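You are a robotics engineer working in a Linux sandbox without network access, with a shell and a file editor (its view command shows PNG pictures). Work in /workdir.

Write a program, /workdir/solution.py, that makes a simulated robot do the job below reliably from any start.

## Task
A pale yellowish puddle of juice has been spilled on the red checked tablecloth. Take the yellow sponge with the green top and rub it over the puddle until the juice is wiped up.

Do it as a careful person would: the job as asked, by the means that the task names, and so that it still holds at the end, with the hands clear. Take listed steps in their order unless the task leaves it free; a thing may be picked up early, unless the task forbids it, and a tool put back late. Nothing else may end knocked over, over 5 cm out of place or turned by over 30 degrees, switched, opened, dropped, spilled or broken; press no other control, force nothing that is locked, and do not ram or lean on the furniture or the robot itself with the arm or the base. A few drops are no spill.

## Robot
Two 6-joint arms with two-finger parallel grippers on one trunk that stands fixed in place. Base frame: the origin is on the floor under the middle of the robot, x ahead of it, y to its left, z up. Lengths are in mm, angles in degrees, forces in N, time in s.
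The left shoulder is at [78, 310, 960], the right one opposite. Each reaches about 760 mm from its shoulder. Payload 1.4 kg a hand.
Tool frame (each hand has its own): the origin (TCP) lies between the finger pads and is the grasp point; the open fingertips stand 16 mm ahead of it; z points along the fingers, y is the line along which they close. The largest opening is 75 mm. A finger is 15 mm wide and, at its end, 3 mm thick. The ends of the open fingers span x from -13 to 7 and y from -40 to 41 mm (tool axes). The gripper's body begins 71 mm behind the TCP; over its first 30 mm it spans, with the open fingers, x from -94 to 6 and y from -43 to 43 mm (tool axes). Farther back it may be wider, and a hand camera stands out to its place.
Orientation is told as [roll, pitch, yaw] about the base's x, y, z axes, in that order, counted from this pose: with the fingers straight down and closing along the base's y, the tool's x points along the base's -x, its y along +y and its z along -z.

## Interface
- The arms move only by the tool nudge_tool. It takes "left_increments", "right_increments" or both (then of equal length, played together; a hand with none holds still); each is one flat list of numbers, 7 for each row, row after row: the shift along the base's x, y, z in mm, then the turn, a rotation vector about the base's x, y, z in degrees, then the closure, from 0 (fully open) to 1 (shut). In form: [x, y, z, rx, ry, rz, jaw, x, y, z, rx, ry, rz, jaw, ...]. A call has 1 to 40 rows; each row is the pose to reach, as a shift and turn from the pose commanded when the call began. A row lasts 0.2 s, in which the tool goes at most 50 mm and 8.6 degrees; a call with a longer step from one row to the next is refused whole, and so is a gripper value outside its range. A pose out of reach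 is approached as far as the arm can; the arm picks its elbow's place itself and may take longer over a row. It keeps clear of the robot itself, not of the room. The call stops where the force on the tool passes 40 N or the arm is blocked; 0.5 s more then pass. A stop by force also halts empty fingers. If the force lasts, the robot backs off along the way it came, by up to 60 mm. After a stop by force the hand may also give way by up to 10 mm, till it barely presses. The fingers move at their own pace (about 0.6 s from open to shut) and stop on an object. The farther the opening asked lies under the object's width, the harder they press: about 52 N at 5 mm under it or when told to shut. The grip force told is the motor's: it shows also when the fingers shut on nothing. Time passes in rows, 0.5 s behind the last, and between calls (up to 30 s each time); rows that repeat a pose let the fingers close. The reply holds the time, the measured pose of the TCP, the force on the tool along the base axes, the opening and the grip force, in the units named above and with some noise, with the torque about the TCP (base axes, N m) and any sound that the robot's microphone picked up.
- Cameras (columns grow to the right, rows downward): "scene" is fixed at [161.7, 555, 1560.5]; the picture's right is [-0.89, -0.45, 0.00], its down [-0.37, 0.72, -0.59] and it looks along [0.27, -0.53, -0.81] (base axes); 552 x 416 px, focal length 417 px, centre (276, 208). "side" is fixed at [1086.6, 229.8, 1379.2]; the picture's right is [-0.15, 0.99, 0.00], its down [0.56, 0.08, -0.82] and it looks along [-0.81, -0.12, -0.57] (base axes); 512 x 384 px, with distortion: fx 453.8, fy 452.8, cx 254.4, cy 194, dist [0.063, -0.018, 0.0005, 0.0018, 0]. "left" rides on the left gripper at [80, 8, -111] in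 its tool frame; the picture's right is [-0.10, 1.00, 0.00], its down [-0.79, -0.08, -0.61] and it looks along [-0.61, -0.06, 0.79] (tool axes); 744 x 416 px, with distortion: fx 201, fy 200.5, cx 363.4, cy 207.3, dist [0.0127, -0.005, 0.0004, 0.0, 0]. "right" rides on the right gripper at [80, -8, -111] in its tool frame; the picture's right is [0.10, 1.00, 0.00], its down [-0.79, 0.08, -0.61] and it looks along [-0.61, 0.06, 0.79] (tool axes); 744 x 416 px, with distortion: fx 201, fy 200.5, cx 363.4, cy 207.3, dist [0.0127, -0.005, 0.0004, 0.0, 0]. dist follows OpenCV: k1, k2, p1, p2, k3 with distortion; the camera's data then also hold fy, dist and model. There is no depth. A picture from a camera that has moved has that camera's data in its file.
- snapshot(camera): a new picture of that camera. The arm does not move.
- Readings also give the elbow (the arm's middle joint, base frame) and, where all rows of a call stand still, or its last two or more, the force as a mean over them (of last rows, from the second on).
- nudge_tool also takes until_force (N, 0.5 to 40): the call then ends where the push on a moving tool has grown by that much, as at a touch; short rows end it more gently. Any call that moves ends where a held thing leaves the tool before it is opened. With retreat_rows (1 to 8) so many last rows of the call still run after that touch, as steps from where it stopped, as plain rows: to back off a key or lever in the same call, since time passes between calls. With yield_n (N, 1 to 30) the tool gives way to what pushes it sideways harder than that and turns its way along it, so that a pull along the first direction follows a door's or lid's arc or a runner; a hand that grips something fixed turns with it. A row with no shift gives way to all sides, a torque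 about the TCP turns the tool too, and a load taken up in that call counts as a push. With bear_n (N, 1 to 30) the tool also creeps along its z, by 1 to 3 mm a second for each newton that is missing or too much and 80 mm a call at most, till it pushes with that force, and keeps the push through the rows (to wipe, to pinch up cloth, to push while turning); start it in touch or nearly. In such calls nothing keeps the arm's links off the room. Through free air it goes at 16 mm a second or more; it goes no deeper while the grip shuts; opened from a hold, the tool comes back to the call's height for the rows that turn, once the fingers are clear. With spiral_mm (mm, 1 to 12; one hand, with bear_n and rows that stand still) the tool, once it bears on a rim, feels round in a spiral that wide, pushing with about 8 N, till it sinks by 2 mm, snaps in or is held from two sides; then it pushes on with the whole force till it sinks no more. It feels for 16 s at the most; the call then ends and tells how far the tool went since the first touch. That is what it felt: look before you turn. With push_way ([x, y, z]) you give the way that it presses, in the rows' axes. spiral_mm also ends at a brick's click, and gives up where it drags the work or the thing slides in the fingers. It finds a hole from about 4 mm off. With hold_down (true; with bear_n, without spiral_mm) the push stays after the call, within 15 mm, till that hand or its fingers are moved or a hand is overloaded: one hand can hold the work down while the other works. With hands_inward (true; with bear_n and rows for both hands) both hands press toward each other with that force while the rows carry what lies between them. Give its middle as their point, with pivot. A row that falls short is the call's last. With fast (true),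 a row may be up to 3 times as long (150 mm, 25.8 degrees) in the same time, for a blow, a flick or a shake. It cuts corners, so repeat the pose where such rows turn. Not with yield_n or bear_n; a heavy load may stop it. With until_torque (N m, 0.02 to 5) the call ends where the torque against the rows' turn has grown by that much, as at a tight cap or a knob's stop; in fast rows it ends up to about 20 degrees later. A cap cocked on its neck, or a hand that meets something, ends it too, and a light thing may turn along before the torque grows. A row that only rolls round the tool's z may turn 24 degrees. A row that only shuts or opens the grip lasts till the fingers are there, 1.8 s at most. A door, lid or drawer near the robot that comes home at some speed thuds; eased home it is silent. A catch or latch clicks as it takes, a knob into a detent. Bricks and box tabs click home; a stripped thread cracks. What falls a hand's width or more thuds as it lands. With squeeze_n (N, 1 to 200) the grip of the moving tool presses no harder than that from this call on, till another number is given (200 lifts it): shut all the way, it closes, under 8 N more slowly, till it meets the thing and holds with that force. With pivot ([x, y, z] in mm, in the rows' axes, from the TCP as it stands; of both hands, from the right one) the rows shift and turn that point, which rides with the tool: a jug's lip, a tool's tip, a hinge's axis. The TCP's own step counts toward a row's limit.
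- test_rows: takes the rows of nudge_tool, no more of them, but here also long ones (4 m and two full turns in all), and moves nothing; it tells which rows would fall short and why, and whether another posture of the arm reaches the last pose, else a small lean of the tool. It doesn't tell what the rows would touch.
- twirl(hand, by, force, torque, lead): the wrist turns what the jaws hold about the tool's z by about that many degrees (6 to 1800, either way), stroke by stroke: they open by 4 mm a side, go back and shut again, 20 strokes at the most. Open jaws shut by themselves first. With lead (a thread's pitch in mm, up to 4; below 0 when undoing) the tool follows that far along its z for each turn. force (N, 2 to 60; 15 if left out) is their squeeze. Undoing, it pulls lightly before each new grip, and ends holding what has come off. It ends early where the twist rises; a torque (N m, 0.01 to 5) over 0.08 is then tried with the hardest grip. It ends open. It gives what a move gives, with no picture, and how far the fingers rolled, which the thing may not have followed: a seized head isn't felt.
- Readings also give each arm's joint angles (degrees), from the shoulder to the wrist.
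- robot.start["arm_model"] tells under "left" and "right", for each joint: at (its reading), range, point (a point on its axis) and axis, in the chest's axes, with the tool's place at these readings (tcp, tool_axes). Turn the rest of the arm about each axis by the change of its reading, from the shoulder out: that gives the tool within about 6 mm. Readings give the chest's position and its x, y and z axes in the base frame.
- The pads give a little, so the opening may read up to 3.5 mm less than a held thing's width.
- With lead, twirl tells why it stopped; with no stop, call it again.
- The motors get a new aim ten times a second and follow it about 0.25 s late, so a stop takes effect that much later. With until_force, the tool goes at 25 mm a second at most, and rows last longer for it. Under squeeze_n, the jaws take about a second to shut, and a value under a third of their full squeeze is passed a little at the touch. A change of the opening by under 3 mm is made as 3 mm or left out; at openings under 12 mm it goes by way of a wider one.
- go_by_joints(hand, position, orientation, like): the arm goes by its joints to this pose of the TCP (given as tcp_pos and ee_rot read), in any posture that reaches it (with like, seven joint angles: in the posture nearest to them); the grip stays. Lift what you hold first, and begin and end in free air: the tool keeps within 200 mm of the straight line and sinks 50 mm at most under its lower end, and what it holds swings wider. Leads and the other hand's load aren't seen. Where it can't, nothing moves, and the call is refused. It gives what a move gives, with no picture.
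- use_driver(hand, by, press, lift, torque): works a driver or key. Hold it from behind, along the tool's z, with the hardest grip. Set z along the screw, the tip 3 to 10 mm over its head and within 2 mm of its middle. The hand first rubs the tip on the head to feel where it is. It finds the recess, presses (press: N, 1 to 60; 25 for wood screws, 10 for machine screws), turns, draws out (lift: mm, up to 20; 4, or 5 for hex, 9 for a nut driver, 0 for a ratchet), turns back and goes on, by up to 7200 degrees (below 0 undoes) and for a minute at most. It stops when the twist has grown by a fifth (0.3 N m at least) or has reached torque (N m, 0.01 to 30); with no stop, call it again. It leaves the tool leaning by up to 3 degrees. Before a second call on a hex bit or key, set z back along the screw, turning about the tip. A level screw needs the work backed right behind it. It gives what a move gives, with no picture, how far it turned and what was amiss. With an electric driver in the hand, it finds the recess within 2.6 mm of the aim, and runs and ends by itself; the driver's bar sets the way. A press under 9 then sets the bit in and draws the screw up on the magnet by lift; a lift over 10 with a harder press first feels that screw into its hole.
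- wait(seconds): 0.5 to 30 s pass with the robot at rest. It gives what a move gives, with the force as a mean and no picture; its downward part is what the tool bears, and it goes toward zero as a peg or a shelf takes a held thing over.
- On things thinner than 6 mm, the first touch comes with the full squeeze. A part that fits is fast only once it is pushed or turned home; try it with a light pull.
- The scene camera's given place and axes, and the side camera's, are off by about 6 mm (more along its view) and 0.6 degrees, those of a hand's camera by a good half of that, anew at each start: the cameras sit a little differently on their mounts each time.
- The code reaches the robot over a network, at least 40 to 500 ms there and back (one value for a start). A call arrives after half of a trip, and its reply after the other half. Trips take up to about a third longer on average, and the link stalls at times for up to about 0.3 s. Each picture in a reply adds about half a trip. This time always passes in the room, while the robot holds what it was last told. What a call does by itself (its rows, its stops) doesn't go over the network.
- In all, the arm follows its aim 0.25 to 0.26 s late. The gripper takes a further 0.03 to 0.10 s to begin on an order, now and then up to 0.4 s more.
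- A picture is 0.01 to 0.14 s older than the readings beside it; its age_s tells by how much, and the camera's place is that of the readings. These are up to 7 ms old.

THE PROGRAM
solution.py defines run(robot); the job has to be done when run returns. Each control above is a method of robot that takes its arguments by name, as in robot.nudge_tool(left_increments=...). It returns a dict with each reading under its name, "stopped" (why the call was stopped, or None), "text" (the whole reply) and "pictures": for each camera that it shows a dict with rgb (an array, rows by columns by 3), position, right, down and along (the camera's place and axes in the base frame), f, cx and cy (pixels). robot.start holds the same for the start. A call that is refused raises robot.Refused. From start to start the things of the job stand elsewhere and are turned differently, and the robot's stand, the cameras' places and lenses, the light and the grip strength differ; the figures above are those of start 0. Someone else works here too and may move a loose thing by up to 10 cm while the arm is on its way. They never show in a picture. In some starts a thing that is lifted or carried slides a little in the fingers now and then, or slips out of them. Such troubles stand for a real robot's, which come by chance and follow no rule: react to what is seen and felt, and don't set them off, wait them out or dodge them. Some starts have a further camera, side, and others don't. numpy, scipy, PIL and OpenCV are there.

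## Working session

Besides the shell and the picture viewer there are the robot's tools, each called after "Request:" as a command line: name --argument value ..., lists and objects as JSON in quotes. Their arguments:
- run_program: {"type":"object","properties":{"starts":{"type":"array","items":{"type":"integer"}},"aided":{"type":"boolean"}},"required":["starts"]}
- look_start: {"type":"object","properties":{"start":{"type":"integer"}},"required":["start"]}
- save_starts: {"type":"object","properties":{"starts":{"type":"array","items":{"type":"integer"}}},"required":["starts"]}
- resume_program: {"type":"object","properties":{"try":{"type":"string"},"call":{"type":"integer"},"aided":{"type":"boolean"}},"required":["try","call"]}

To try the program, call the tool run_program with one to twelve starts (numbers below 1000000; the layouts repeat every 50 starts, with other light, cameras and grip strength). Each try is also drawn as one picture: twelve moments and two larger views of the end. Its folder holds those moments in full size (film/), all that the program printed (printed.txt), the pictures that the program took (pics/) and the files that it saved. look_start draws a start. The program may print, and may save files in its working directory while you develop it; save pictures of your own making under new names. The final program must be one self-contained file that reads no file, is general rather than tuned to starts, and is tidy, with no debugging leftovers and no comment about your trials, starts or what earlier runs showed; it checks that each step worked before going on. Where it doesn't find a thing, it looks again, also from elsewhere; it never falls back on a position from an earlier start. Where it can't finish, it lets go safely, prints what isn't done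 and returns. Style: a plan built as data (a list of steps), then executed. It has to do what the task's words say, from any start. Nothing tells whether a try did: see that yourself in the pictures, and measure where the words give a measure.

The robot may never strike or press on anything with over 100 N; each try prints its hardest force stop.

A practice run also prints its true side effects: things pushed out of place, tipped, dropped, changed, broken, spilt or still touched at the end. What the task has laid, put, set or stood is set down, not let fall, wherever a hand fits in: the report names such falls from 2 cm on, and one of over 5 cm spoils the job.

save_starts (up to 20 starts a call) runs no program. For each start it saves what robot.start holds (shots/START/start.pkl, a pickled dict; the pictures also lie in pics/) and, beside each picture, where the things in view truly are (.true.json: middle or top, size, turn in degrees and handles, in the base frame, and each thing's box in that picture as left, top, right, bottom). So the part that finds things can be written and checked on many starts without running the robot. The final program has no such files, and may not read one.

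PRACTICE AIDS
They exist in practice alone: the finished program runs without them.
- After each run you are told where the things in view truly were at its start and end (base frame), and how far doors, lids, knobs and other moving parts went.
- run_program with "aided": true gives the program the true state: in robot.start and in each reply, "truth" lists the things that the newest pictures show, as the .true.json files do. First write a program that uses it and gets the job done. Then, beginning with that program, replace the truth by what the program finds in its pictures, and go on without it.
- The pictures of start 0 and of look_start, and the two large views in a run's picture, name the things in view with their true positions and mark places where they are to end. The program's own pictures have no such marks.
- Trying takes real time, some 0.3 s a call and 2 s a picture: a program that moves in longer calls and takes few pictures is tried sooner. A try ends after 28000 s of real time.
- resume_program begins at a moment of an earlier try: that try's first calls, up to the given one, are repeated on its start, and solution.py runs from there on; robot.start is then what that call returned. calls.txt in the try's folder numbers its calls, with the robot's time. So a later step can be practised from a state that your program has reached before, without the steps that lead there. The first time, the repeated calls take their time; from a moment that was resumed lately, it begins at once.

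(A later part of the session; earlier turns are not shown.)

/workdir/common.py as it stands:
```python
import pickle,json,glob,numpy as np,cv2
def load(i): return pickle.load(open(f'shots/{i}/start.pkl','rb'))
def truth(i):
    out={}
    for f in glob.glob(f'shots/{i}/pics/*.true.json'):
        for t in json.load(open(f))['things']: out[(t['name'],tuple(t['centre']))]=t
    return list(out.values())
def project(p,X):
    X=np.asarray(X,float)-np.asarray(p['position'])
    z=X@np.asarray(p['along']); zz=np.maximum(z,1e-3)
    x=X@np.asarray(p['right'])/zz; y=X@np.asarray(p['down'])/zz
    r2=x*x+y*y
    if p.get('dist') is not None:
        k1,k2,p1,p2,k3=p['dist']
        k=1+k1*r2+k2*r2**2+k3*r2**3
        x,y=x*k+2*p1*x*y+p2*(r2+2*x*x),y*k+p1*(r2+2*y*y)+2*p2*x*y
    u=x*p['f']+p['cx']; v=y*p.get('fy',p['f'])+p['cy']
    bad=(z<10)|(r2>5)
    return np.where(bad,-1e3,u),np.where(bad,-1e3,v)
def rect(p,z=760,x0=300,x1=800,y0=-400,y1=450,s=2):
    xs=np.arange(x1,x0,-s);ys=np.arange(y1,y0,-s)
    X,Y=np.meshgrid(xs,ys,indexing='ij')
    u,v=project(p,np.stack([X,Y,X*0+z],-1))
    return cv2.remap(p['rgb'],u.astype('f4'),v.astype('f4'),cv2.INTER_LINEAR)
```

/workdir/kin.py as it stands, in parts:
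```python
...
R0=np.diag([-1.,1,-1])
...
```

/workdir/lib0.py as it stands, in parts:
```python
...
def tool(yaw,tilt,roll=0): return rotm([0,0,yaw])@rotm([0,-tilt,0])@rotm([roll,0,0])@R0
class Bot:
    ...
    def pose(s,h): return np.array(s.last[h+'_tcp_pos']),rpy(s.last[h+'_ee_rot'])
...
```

View /workdir/m.png

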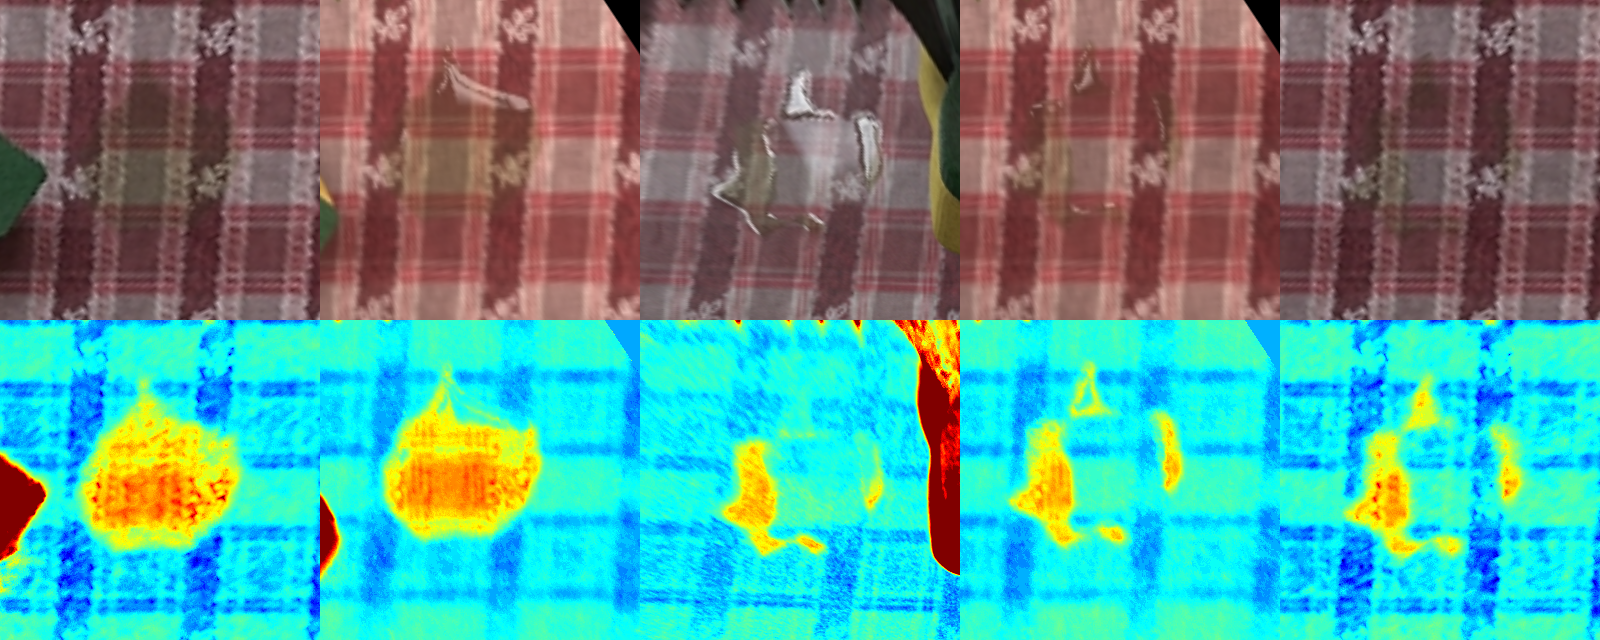

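```bash
cd /workdir; cat > f1.py <<'E'
from common import *; from kin import *
def rpy(e): return Rot.from_euler('xyz',e,degrees=True).as_matrix()@R0
T=[]
for i in range(12):
    s=load(i)
    for h in ('left','right'):
        p=s['pictures'][h]; x=np.array(s[h+'_tcp_pos']);R=rpy(s[h+'_ee_rot'])
        print(i,h,(R.T@(p['position']-x)).round(1),(R.T@p['along']).round(3),(R.T@p['right']).round(3),p['f'],p['cx'],p['cy'],p['rgb'].shape,p['dist'],s[h+'_grip_width'])
        im=cv2.resize(p['rgb'][:,:,::-1],None,fx=2,fy=2,interpolation=cv2.INTER_CUBIC)
        im=(255*(im/255.)**.7).astype('u1')
        for y in(-37.5,37.5):
          for xx in (0,):
            u,v=project(p,x+R@[xx,y,16]); cv2.circle(im,(int(2*u+.5),int(2*v+.5)),2,(0,255,0),-1)
        u,v=project(p,x+R@[0,0,16]);u=int(u*2);v=int(v*2)
        T.append(im[v-50:v+170,u-200:u+200])
cv2.imwrite('m.png',np.vstack([np.hstack(T[k:k+4]) for k in range(0,len(T),4)]))
E
python3 f1.py
```

```text
0 left [  79.9    8.8 -111.2] [-0.61  -0.059  0.79 ] [-0.097  0.995 -0.   ] 201.0 363.4 207.3 (416, 744, 3) [ 0.0127 -0.005   0.0004  0.      0.    ] 75.0
0 right [  80.5   -8.6 -110.9] [-0.611  0.06   0.79 ] [ 0.098  0.995 -0.001] 201.0 363.4 207.3 (416, 744, 3) [ 0.0127 -0.005   0.0004  0.      0.    ] 75.0
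1 left [  81.9    7.6 -111.4] [-0.609 -0.059  0.791] [-0.097  0.995 -0.   ] 201.0 363.4 207.3 (416, 744, 3) [ 0.0127 -0.005   0.0004  0.      0.    ] 75.1
1 right [  79.8   -7.7 -111.1] [-0.608  0.06   0.792] [0.098 0.995 0.   ] 201.0 363.4 207.3 (416, 744, 3) [ 0.0127 -0.005   0.0004  0.      0.    ] 75.1
2 left [  81.3    9.4 -111.2] [-0.61  -0.058  0.791] [-0.097  0.995 -0.001] 201.0 363.4 207.3 (416, 744, 3) [ 0.0127 -0.005   0.0004  0.      0.    ] 75.1
2 right [  80.    -8.4 -111.2] [-0.608  0.061  0.791] [ 0.098  0.995 -0.002] 201.0 363.4 207.3 (416, 744, 3) [ 0.0127 -0.005   0.0004  0.      0.    ] 75.1
3 left [  81.6    8.7 -111.6] [-0.608 -0.06   0.792] [-0.098  0.995  0.   ] 201.0 363.4 207.3 (416, 744, 3) [ 0.0127 -0.005   0.0004  0.      0.    ] 75.1
3 right [  79.9   -8.2 -111.3] [-0.608  0.06   0.792] [ 0.097  0.995 -0.001] 201.0 363.4 207.3 (416, 744, 3) [ 0.0127 -0.005   0.0004  0.      0.    ] 75.1
4 left [  81.3    7.5 -111.3] [-0.608 -0.058  0.792] [-0.096  0.995 -0.001] 201.0 363.4 207.3 (416, 744, 3) [ 0.0127 -0.005   0.0004  0.      0.    ] 74.9
4 right [  80.   -8. -111.] [-0.608  0.061  0.792] [ 0.098  0.995 -0.001] 201.0 363.4 207.3 (416, 744, 3) [ 0.0127 -0.005   0.0004  0.      0.    ] 74.9
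5 left [  82.5    7.7 -110.3] [-0.609 -0.059  0.791] [-0.098  0.995 -0.001] 201.0 363.4 207.3 (416, 744, 3) [ 0.0127 -0.005   0.0004  0.      0.    ] 75.0
5 right [  79.9   -7.7 -110.7] [-0.608  0.06   0.792] [0.098 0.995 0.   ] 201.0 363.4 207.3 (416, 744, 3) [ 0.0127 -0.005   0.0004  0.      0.    ] 75.0
6 left [  81.7    8.  -111.2] [-0.609 -0.059  0.791] [-0.097  0.995 -0.001] 201.0 363.4 207.3 (416, 744, 3) [ 0.0127 -0.005   0.0004  0.      0.    ] 75.0
6 right [  79.9   -7.7 -110.9] [-0.609  0.061  0.791] [ 0.099  0.995 -0.   ] 201.0 363.4 207.3 (416, 744, 3) [ 0.0127 -0.005   0.0004  0.      0.    ] 75.0
7 left [  80.4    9.5 -111.3] [-0.608 -0.061  0.791] [-0.098  0.995  0.001] 201.0 363.4 207.3 (416, 744, 3) [ 0.0127 -0.005   0.0004  0.      0.    ] 74.9
7 right [  80.3   -8.6 -111.1] [-0.609  0.059  0.791] [0.097 0.995 0.   ] 201.0 363.4 207.3 (416, 744, 3) [ 0.0127 -0.005   0.0004  0.      0.    ] 74.9
8 left [  81.3    8.3 -111.1] [-0.609 -0.061  0.791] [-0.098  0.995  0.001] 201.0 363.4 207.3 (416, 744, 3) [ 0.0127 -0.005   0.0004  0.      0.    ] 75.0
8 right [  80.3   -7.9 -110.6] [-0.61   0.059  0.79 ] [0.098 0.995 0.   ] 201.0 363.4 207.3 (416, 744, 3) [ 0.0127 -0.005   0.0004  0.      0.    ] 75.0
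9 left [  79.3    6.5 -111.4] [-0.61  -0.059  0.79 ] [-0.097  0.995  0.   ] 201.0 363.4 207.3 (416, 744, 3) [ 0.0127 -0.005   0.0004  0.      0.    ] 75.0
9 right [  81.2   -7.2 -111.2] [-0.61  0.06  0.79] [ 0.097  0.995 -0.001] 201.0 363.4 207.3 (416, 744, 3) [ 0.0127 -0.005   0.0004  0.      0.    ] 75.0
10 left [  81.9    7.9 -111.2] [-0.609 -0.059  0.791] [-0.098  0.995 -0.001] 201.0 363.4 207.3 (416, 744, 3) [ 0.0127 -0.005   0.0004  0.      0.    ] 75.1
10 right [  79.8   -8.  -111. ] [-0.609  0.059  0.791] [ 0.097  0.995 -0.   ] 201.0 363.4 207.3 (416, 744, 3) [ 0.0127 -0.005   0.0004  0.      0.    ] 75.1
11 left [  81.1    6.9 -111. ] [-0.609 -0.061  0.791] [-0.097  0.995  0.002] 201.0 363.4 207.3 (416, 744, 3) [ 0.0127 -0.005   0.0004  0.      0.    ] 74.9
11 right [  80.2   -7.1 -111. ] [-0.609  0.058  0.791] [0.097 0.995 0.002] 201.0 363.4 207.3 (416, 744, 3) [ 0.0127 -0.005   0.0004  0.      0.    ] 74.9
```

View /workdir/m.png

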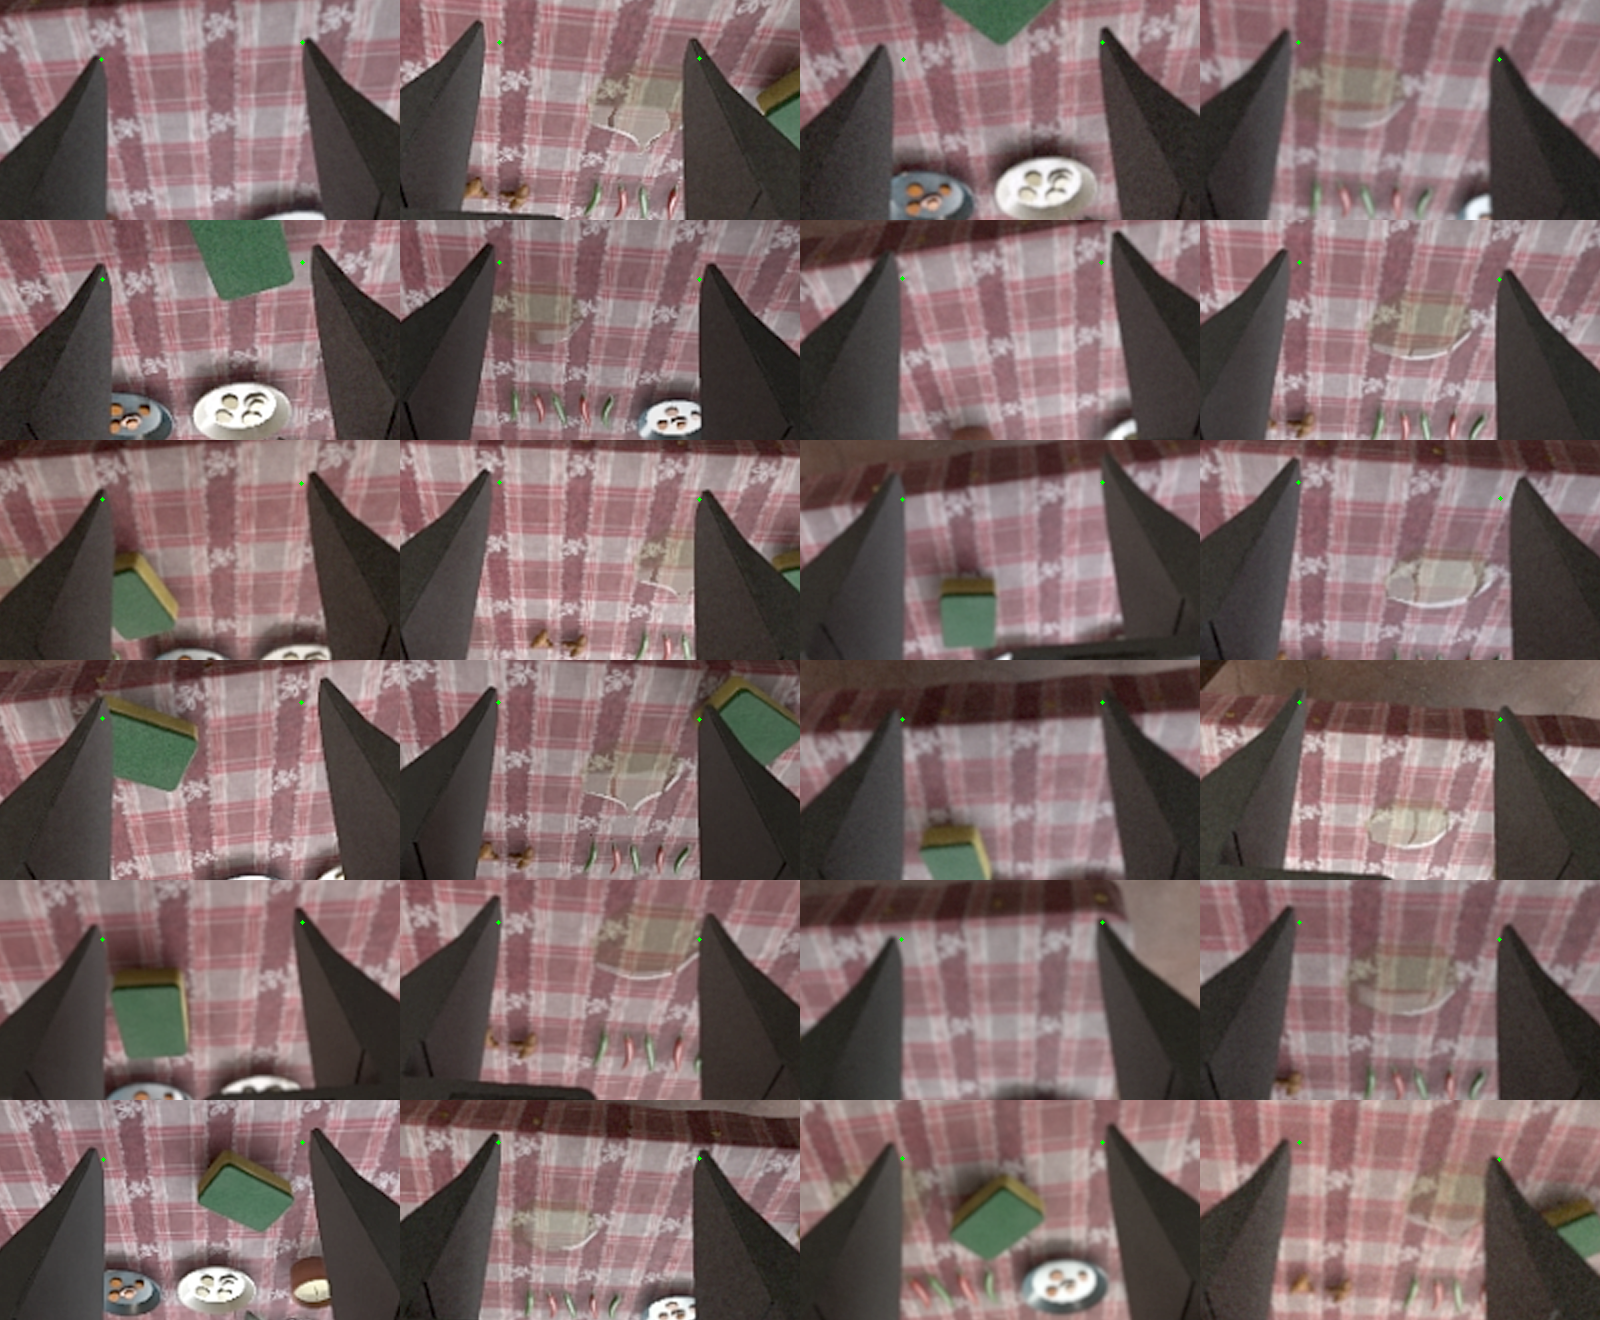

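```bash
cd /workdir; cat > f2.py <<'E'
from common import *; from kin import *
def rpy(e): return Rot.from_euler('xyz',e,degrees=True).as_matrix()@R0
out=[]
for h in ('left','right'):
    ims=[load(i)['pictures'][h]['rgb'].astype('f4') for i in range(30)]
    m=np.median([im/np.median(im[330:400,330:400])*50 for im in ims],0)
    o=cv2.resize(np.clip(255*(m/160)**.7,0,255).astype('u1')[150:416,180:560,::-1],None,fx=4,fy=4,interpolation=cv2.INTER_CUBIC)
    for u in range(180,560,20): cv2.line(o,((u-180)*4+2,0),((u-180)*4+2,1100),(0,200,0),1); cv2.putText(o,str(u),((u-180)*4+4,12),0,.4,(0,255,255))
    for v in range(160,416,20): cv2.line(o,(0,(v-150)*4+2),(1600,(v-150)*4+2),(0,200,0),1); cv2.putText(o,str(v),(0,(v-150)*4),0,.4,(0,255,255))
    out.append(o[:800])
cv2.imwrite('m.png',np.vstack(out))
E
python3 f2.py
```

```text
(no output)
```

View /workdir/m.png

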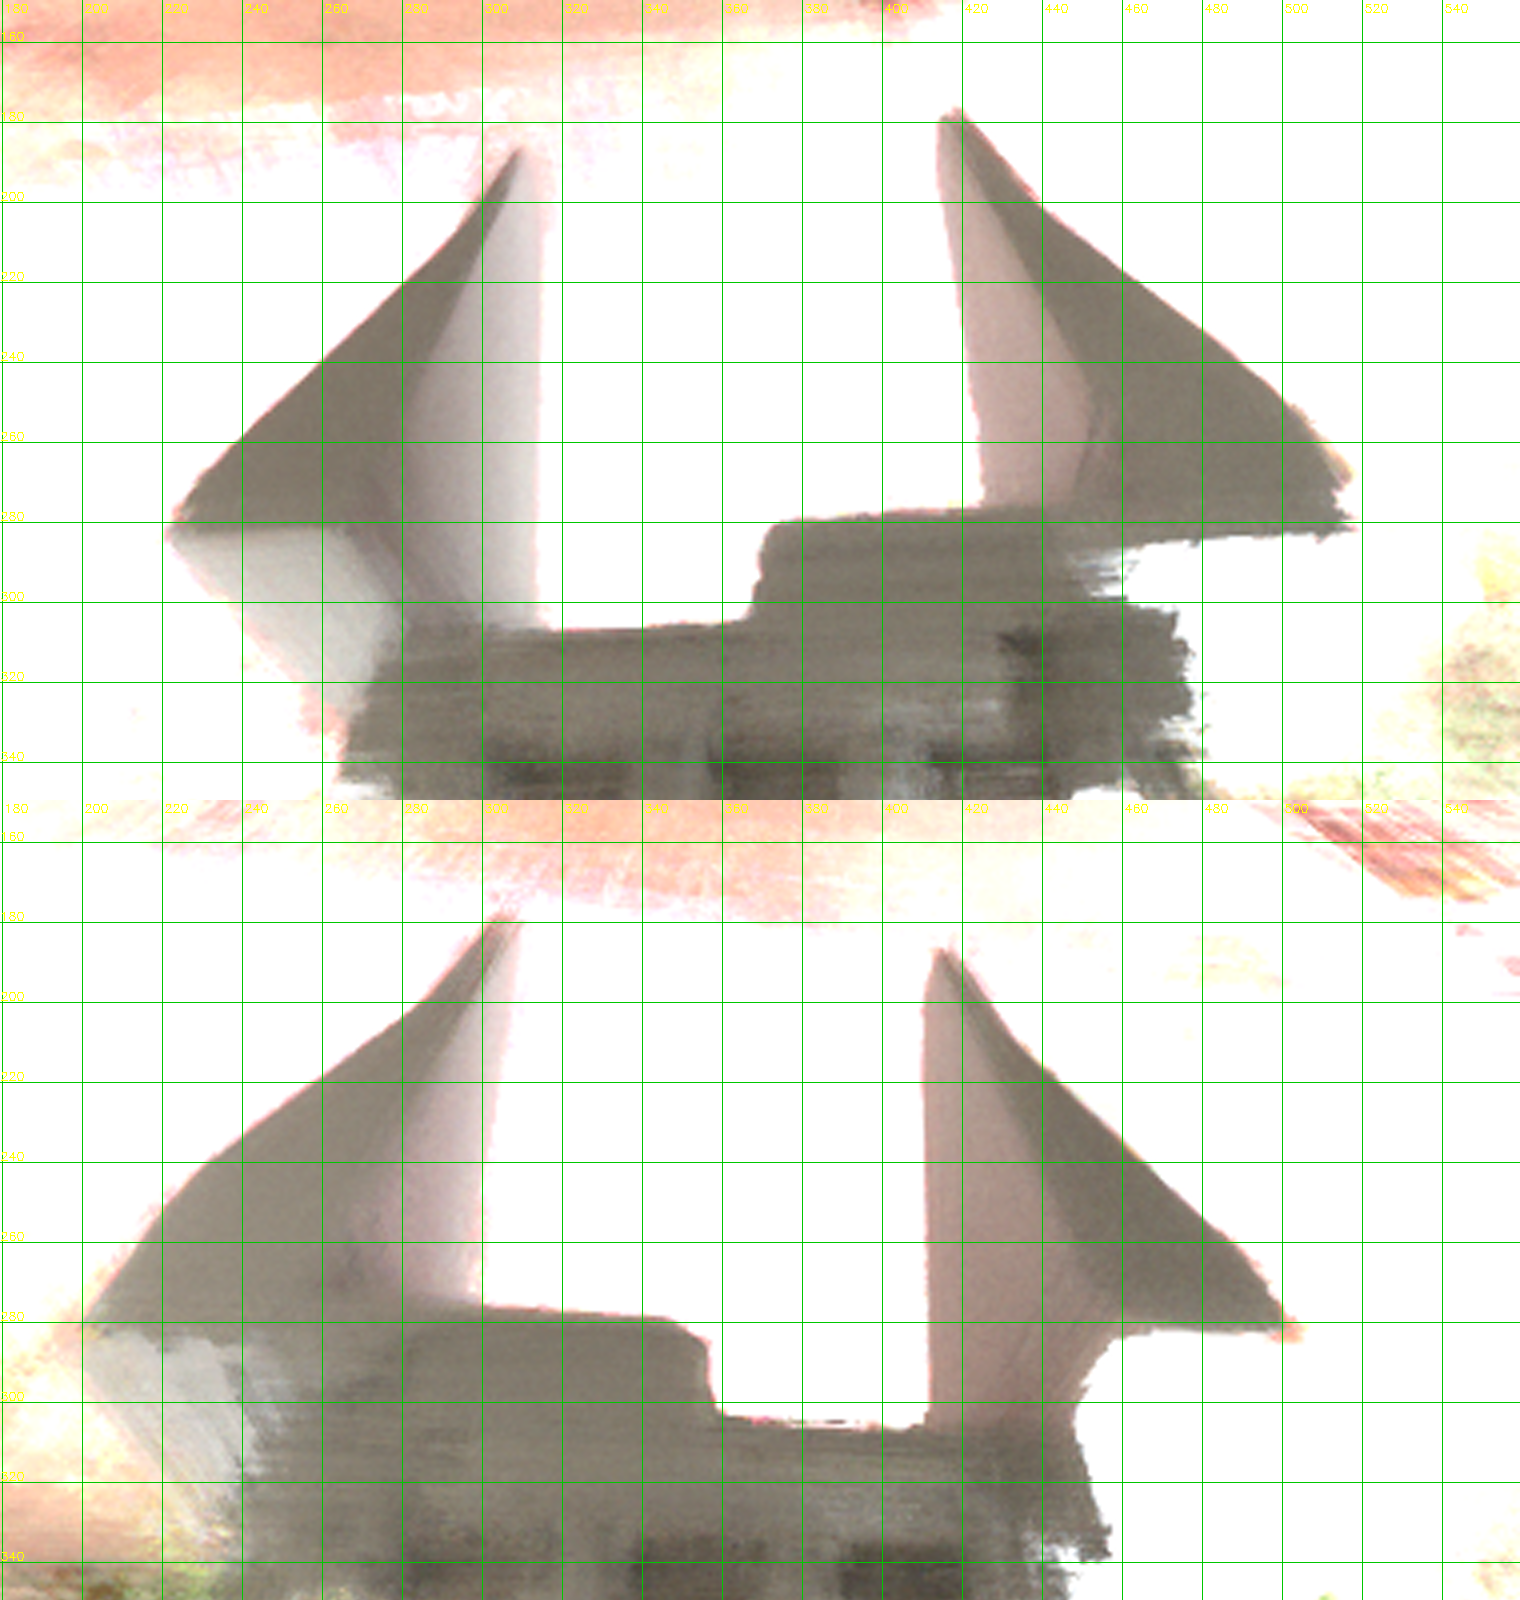

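```bash
cd /workdir; cat > f3.py <<'E'
from common import *; from kin import *
pos=np.array([80.3,-8,-111.]); al=np.array([-.609,.06,.791]); ri=np.array([.0975,.995,0]); dn=np.cross(al,ri)
K=np.array([[201,0,363.4],[0,200.5,207.3],[0,0,1]]);D=np.array([.0127,-.005,.0004,0,0])
def bp(uv,ax,val):
    n=cv2.undistortPoints(np.array([[uv]],float),K,D)[0,0]; d=ri*n[0]+dn*n[1]+al
    return (pos+d*(val-pos[ax])/d[ax]).round(1)
for uv in [(309,179),(309,184),(305,215),(300,260),(299,274)]: print('in-',uv,bp(uv,1,-37.5))
for uv in [(412,189),(410,205),(410.5,240),(411,300)]: print('in+',uv,bp(uv,1,37.5))
for uv in [(305,177.5),(303,179),(284,201),(260,219),(232,239),(218,252),(202,278)]: print('out-',uv,bp(uv,0,5))
for uv in [(415,186.5),(419,188),(434,211),(460,236),(490,264),(503,281)]: print('out+',uv,bp(uv,0,5))
for uv in [(299,274),(348,278),(357,284),(359,303),(411,306),(240,340),(455,340),(280,416),(420,416)]: print('body',uv,bp(uv,0,5))
E
python3 f3.py
```

```text
in- (309, 179) [ 10.  -37.5   6.7]
in- (309, 184) [  6.7 -37.5   5.7]
in- (305, 215) [ -6.9 -37.5 -10.7]
in- (300, 260) [-26.8 -37.5 -31.1]
in- (299, 274) [-34.1 -37.5 -36.3]
in+ (412, 189) [ 0.6 37.5 20.3]
in+ (410, 205) [-10.4  37.5  14.4]
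in+ (410.5, 240) [-26.1  37.5  -8. ]
in+ (411, 300) [-50.3  37.5 -40.9]
out- (305, 177.5) [  5.  -42.8  16.6]
out- (303, 179) [  5.  -43.6  14.3]
out- (284, 201) [  5.  -48.5 -13. ]
out- (260, 219) [  5.  -55.6 -30.3]
out- (232, 239) [  5.  -62.4 -45.3]
out- (218, 252) [  5.  -64.3 -53.2]
out- (202, 278) [  5.  -63.3 -65.8]
out+ (415, 186.5) [ 5.  38.  17.1]
out+ (419, 188) [ 5.  40.7 15.4]
out+ (434, 211) [  5.   44.4 -11.4]
out+ (460, 236) [  5.   53.2 -32.4]
out+ (490, 264) [  5.   61.  -50.4]
out+ (503, 281) [  5.   62.4 -59.4]
body (299, 274) [  5.  -27.4 -61.9]
body (348, 278) [  5.   -7.1 -62.5]
body (357, 284) [  5.   -3.2 -65. ]
body (359, 303) [  5.   -2.3 -72.8]
body (411, 306) [  5.   17.8 -73. ]
body (240, 340) [  5.  -39.5 -86.3]
body (455, 340) [  5.   31.  -83.9]
body (280, 416) [   5.   -21.9 -102.7]
body (420, 416) [   5.    14.5 -102.4]
```

```bash
mkdir -p /workdir/src; cd /workdir; cat > src/a_head.py <<'E'
"""Wipe a puddle of juice off the tablecloth with the sponge.

Lengths are in mm and angles in degrees, in the robot's base frame.
"""
from collections import namedtuple

import cv2
import numpy as np
from scipy import ndimage
from scipy.optimize import least_squares
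from scipy.spatial.transform import Rotation

TABLE_Z = 760.0                 # nominal; each grasp measures the height anew
SPONGE_L, SPONGE_W, SPONGE_H = 96.0, 66.0, 32.0
SPONGE_CORNER = 7.0             # radius of its upright edges
SCOURER_H = 6.0                 # thickness of its green layer

# Outline of an open finger as the hand camera sees it, in the tool frame.
FINGER_EDGE = np.array([[-22, 37.5, -15], [-9, 37.5, 2], [4, 37.5, 16.5],
                        [5, 41, 15.5], [5, 46.5, -12], [5, 54.5, -31]])
FINGER_ROOT = np.array([[5, 66, -50], [5, 66, -75], [-50, 37.5, -45]])
PALM = np.array([[5, -66, -60], [5, 66, -60], [5, 45, -125], [5, -45, -125]])

UP = np.array([0.0, 0.0, 1.0])
FINGERS_DOWN = np.diag([-1.0, 1.0, -1.0])


# ---------------------------------------------------------------- geometry

def turn(vector):
    return Rotation.from_rotvec(vector, degrees=True).as_matrix()


def turn_vector(matrix):
    return Rotation.from_matrix(matrix).as_rotvec(degrees=True)


def heading(yaw):
    return np.array([np.cos(np.radians(yaw)), np.sin(np.radians(yaw)), 0.0])


def bearing(vector):
    return np.degrees(np.arctan2(vector[1], vector[0]))


def wrap(angle, period=360.0):
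    return (angle + period / 2) % period - period / 2


def flat_distance(a, b):
    return float(np.hypot(a[0] - b[0], a[1] - b[1]))


def tool_axes(yaw, tilt, roll=0.0):
    """Fingers down, leaning by tilt toward the heading yaw and by roll to its left."""
    return turn(yaw * UP) @ turn([roll, 0, 0]) @ turn([0, -tilt, 0]) @ FINGERS_DOWN


def read_pose(reply, hand):
    angles = Rotation.from_euler("xyz", reply[hand + "_ee_rot"], degrees=True)
    return np.array(reply[hand + "_tcp_pos"], float), angles.as_matrix() @ FINGERS_DOWN

E
cat > src/b_view.py <<'E'

# ------------------------------------------------------------------ vision

class View:
    """One picture with its camera; for a hand camera also the tool's pose."""

    def __init__(self, picture, tool=None):
        self.rgb = np.asarray(picture["rgb"])[..., :3].astype(np.float32)
        self.position = np.array(picture["position"], float)
        self.axes = np.array([picture[k] for k in ("right", "down", "along")], float)
        self.focal = np.array([picture["f"], picture.get("fy") or picture["f"]], float)
        self.centre = np.array([picture["cx"], picture["cy"]], float)
        dist = picture.get("dist")
        self.dist = np.zeros(5) if dist is None else np.array(dist, float)
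        self.tool = tool

    def ideal(self, points):
        """Distortion-free picture coordinates of points, in focal lengths."""
        local = (np.asarray(points, float) - self.position) @ self.axes.T
        return local[..., :2] / np.maximum(local[..., 2:], 1e-3)

    def project(self, points):
        xy = self.ideal(points)
        x, y = np.moveaxis(np.clip(xy, -2.2, 2.2), -1, 0)
        k1, k2, p1, p2, k3 = self.dist
        r2 = x * x + y * y
        gain = 1 + r2 * (k1 + r2 * (k2 + r2 * k3))
        bent = np.stack([x * gain + 2 * p1 * x * y + p2 * (r2 + 2 * x * x),
                         y * gain + 2 * p2 * x * y + p1 * (r2 + 2 * y * y)], -1)
        return np.where(r2[..., None] < 4.8, bent, 3 * np.clip(xy, -9, 9)) * self.focal + self.centre

    def undistort(self, pixels):
        bent = (np.asarray(pixels, float) - self.centre) / self.focal
        return cv2.undistortPoints(bent.reshape(-1, 1, 2), np.eye(3), self.dist)[:, 0]

    def onto_plane(self, pixels, z):
        xy = self.undistort(pixels)
        rays = np.c_[xy, np.ones(len(xy))] @ self.axes
        return self.position + rays * (z - self.position[2]) / np.minimum(rays[:, 2:], -1e-3)

    def from_tool(self, points):
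        return self.tool[0] + np.asarray(points) @ self.tool[1].T

    def usable(self):
        """Pixels away from the border and from the camera's own open gripper."""
        mask = np.zeros(self.rgb.shape[:2], np.uint8)
        mask[2:-2, 2:-2] = 1
        if self.tool is not None:
            finger = np.vstack([FINGER_EDGE, FINGER_ROOT])
            for part in (finger, finger * [1, -1, 1], PALM):
                outline = self.project(self.from_tool(part)).round().astype(np.int32)
                cv2.fillPoly(mask, [outline], 0)
                cv2.polylines(mask, [outline], True, 0, 7)
        return mask > 0


def finger_contrast(view, offsets):
    """How well the fingers' outline fits the picture for each shift of the camera on its mount."""
    shade = np.log(cv2.GaussianBlur(view.rgb[..., 0], (0, 0), 0.8) + 10)
    total = np.zeros(len(offsets))
    for side in (1, -1):
        edge = FINGER_EDGE * [1, side, 1]
        line = np.vstack([np.linspace(a, b, 8, endpoint=False) for a, b in zip(edge, edge[1:])])
        outline = view.project(view.from_tool(line))
        normal = np.gradient(outline, axis=0)[:, ::-1] * [1, -1]
        normal /= np.linalg.norm(normal, axis=1, keepdims=True)
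        normal *= np.sign(np.sum(normal * (outline - outline.mean(0))))
        pixels = view.project(view.from_tool(line[None] - offsets[:, None]))
        outside, inside = (ndimage.map_coordinates(shade, (pixels + d * normal).T[::-1], order=1)
                           for d in (1.5, -1.5))
        total += np.clip(outside - inside, -0.35, 0.35).mean(0)
    return total


def mount_offset(views):
    """The hand camera's true place less its given one, in the tool frame."""
    best = np.zeros(3)
    for span, step in ((10, 1.25), (1.25, 0.25)):
        ticks = np.arange(-span, span + step / 2, step)
        offsets = best + np.stack(np.meshgrid(ticks, ticks, ticks), -1).reshape(-1, 3)
        score = np.mean([finger_contrast(view, offsets) for view in views], axis=0)
        best = offsets[np.argmax(score - 3e-4 * np.sum(offsets ** 2, axis=1))]
    return best


# top: middle of the green face; lean: how the picture's level differs from the true one
Sponge = namedtuple("Sponge", "top yaw lean misfit")


def scourer_points(top, yaw, lean):
    """Points whose hull is the sponge's green layer."""
    angles = np.radians(np.arange(0, 360, 22.5) + 11.25)
    way = np.c_[np.cos(angles), np.sin(angles)]
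    core = np.sign(way) * (np.array([SPONGE_L, SPONGE_W]) / 2 - SPONGE_CORNER)
    rings = [np.c_[core + way * (SPONGE_CORNER - inset), np.full(len(way), -depth)]
             for inset, depth in ((1.5, 0), (0, 1.5), (0, SCOURER_H))]
    return top + np.vstack(rings) @ (turn([*lean, 0]) @ turn(yaw * UP)).T


def hull_distance(points, corners):
    """Signed distance of picture points from the convex hull of corners."""
    hull = corners[cv2.convexHull(corners.astype(np.float32), returnPoints=False)[:, 0]]
    normal = (np.roll(hull, -1, 0) - hull)[:, ::-1] * [1, -1]
    normal /= np.linalg.norm(normal, axis=1, keepdims=True) + 1e-12
    return np.max(points @ normal.T - np.sum(hull * normal, 1), axis=1)


def fit_sponge(view, outline, guess, yaw):
    """Fit the green layer to outline pixels; a hand camera's height and level are left looser."""
    seen = view.undistort(outline) * view.focal[0]
    slack = np.array([2.0, 0.1, 0.1] if view.tool is None else [12.0, 4.0, 4.0])
    weight = np.sqrt(40 / len(seen))

    def gaps(x):
        return hull_distance(seen, view.ideal(scourer_points(x[:3], x[3], x[4:])) * view.focal[0])

    def residuals(x):
        gap = gaps(x)
        return np.r_[weight * gap / (1 + gap ** 2) ** 0.25, 0.5 * np.r_[x[2] - guess[2], x[4:]] / slack]

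    x = least_squares(residuals, np.r_[guess, yaw, 0, 0], max_nfev=40).x
    pixel = np.linalg.norm(x[:3] - view.position) / view.focal[0]
    return Sponge(x[:3], wrap(x[3], 180), x[4:], np.percentile(np.abs(gaps(x)), 85) * pixel)


def find_sponges(view):
    """All green patches on the table that have the sponge's shape, the best first."""
    zoom = 2
    size = np.array(view.rgb.shape[1::-1]) * zoom
    red, green, blue = cv2.split(cv2.resize(cv2.GaussianBlur(view.rgb, (0, 0), 0.7), tuple(size)))
    mask = (green > 1.08 * red + 1) & (green > blue)
    mask = cv2.morphologyEx(mask.astype(np.uint8), cv2.MORPH_OPEN, np.ones((5, 5), np.uint8))
    usable = view.usable()
    found = []
    for contour in cv2.findContours(mask, cv2.RETR_EXTERNAL, cv2.CHAIN_APPROX_NONE)[0]:
        if len(contour) < 60:
            continue
        pixels = (contour[:, 0] + 0.5) / zoom - 0.5
        plan = view.onto_plane(pixels, TABLE_Z + SPONGE_H)[:, :2].astype(np.float32)
        middle, sides, angle = cv2.minAreaRect(plan)
        share = cv2.contourArea(plan) / (SPONGE_L * SPONGE_W)
        if not (0.45 < share < 2.0 and 200 < middle[0] < 850 and abs(middle[1]) < 650):
            continue
        clear = usable[tuple(pixels.round().astype(int).clip(0, size // zoom - 1).T[::-1])]
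        if clear.mean() < 0.55:
            continue
        outline = pixels[clear][::max(1, int(clear.sum()) // 120)]
        guess = np.array([*middle, TABLE_Z + SPONGE_H])
        fits = [fit_sponge(view, outline, guess, angle + quarter) for quarter in (0, 90)]
        found.append(min(fits, key=lambda sponge: sponge.misfit))
    return sorted(found, key=lambda sponge: sponge.misfit)

E
cat src/a_head.py src/b_view.py > sol.py
cat > t1.py <<'E'
from common import load,truth
import sol,time
from sol import *
T=[];O=[]
for i in range(30):
    s=load(i)
    for h in ('left','right'):
        v=View(s['pictures'][h],read_pose(s,h)); t=time.time(); o=mount_offset([v]); O.append(o)
        v.position=v.position+v.tool[1]@o
        print(i,h,o,finger_contrast(v,np.zeros((1,3))).round(2),round(time.time()-t,2),end=' | ')
        im=cv2.resize(v.rgb[:,:,::-1],None,fx=2,fy=2,interpolation=cv2.INTER_CUBIC)
        im=(255*np.clip(im/255.,0,1)**.7).astype('u1')
        for sd in(1,-1):
            px=v.project(v.from_tool(FINGER_EDGE*[1,sd,1])); cv2.polylines(im,[((px*2+.5)*8).round().astype('i4')],False,(0,255,0),1,cv2.LINE_AA,3)
        T.append(im[330:470,560:900])
    print()
print(np.mean(O[::2],0),np.mean(O[1::2],0),np.std(O,0))
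cv2.imwrite('m.png',np.vstack([np.hstack(T[k:k+5]) for k in range(0,len(T),5)]))
E
python3 t1.py
```

```text
0 left [ 3.25 -0.25 -0.25] [0.69] 0.17 | 0 right [-1.25  5.5  -3.75] [0.7] 0.17 | 
1 left [-3.5   2.75  3.25] [0.69] 0.19 | 1 right [ 0.5   3.   -1.25] [0.7] 0.17 | 
2 left [-1.5 -3.  -0.5] [0.69] 0.17 | 2 right [-3.    0.5   0.75] [0.7] 0.18 | 
3 left [-9.25 -1.5   3.25] [0.58] 0.18 | 3 right [-2.    2.    3.75] [0.68] 0.18 | 
4 left [ 1.  -2.  -1.5] [0.6] 0.18 | 4 right [-0.25  2.    1.25] [0.7] 0.19 | 
5 left [-4.25 -0.5  -5.  ] [0.57] 0.19 | 5 right [-5.75 -2.    2.5 ] [0.68] 0.19 | 
6 left [-6.5  -4.25  3.  ] [0.57] 0.19 | 6 right [-0.75  0.   -1.5 ] [0.67] 0.19 | 
7 left [ 0.25  0.5  -1.25] [0.5] 0.2 | 7 right [ 3.25 -0.5  -6.5 ] [0.6] 0.19 | 
8 left [ 2.75  1.75 -6.25] [0.64] 0.2 | 8 right [-2.75 -0.25 -4.25] [0.7] 0.17 | 
9 left [ 4.25  1.75 -1.25] [0.7] 0.18 | 9 right [-2.25  1.    0.75] [0.7] 0.18 | 
10 left [-2.75 -1.    3.5 ] [0.68] 0.18 | 10 right [ 3.75  0.25 -3.75] [0.7] 0.19 | 
11 left [-3.   -0.25  1.5 ] [0.68] 0.19 | 11 right [ 5.    3.5  -1.75] [0.7] 0.19 | 
12 left [-6.5   2.   -3.75] [0.69] 0.18 | 12 right [-4.25 -1.5   3.  ] [0.6] 0.19 | 
13 left [ 1.25 -1.   -0.5 ] [0.62] 0.19 | 13 right [1.25 1.25 1.25] [0.68] 0.19 | 
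14 left [-2.25  1.25  3.  ] [0.49] 0.18 | 14 right [ 0.25  3.5  -0.25] [0.59] 0.19 | 
15 left [ 0.    2.   -0.25] [0.7] 0.19 | 15 right [-2.25  5.   -2.75] [0.7] 0.19 | 
16 left [-0.25  2.25  4.25] [0.5] 0.18 | 16 right [-1.25  2.    1.5 ] [0.7] 0.12 | 
17 left [-2.25 -0.75  2.25] [0.7] 0.11 | 17 right [-5.75  0.75  3.5 ] [0.7] 0.11 | 
18 left [-4.5   0.75 -2.5 ] [0.47] 0.1 | 18 right [-3.   -0.5  -2.25] [0.58] 0.1 | 
19 left [ 5.5  -2.75 -2.  ] [0.7] 0.12 | 19 right [ 2.75 -0.25 -3.  ] [0.7] 0.1 | 
20 left [  2.75  -0.25 -10.75] [0.69] 0.1 | 20 right [ 2.75 -0.75 -2.75] [0.69] 0.1 | 
21 left [ 1.5  -1.5  -3.25] [0.58] 0.1 | 21 right [-1.   4.5 -5. ] [0.53] 0.1 | 
22 left [ 0.25  1.   -6.25] [0.58] 0.11 | 22 right [ 0.75  3.   -1.5 ] [0.68] 0.11 | 
23 left [-1.5   1.25  0.5 ] [0.55] 0.1 | 23 right [-1.5  -0.25 -4.75] [0.58] 0.11 | 
24 left [-1.  2.  0.] [0.33] 0.1 | 24 right [-4.   -3.25  2.  ] [0.57] 0.11 | 
25 left [ 6.25  0.75 -6.25] [0.61] 0.17 | 25 right [ 0.   0.5 -1. ] [0.57] 0.16 | 
26 left [-3.75 -0.25 -4.  ] [0.67] 0.14 | 26 right [ 1.25  0.5  -2.75] [0.64] 0.14 | 
27 left [ 1.25 -1.   -0.75] [0.4] 0.13 | 27 right [ 1.5  1.  -5. ] [0.61] 0.14 | 
28 left [-3.25  1.    3.75] [0.55] 0.14 | 28 right [-6.    2.   10.75] [0.57] 0.14 | 
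29 left [-1. -3. -5.] [0.7] 0.15 | 29 right [-1.25  4.    4.75] [0.7] 0.14 | 
[-0.89166667 -0.075      -1.1       ] [-0.84166667  1.21666667 -0.6       ] [3.1844239  2.02849065 3.61944977]
```

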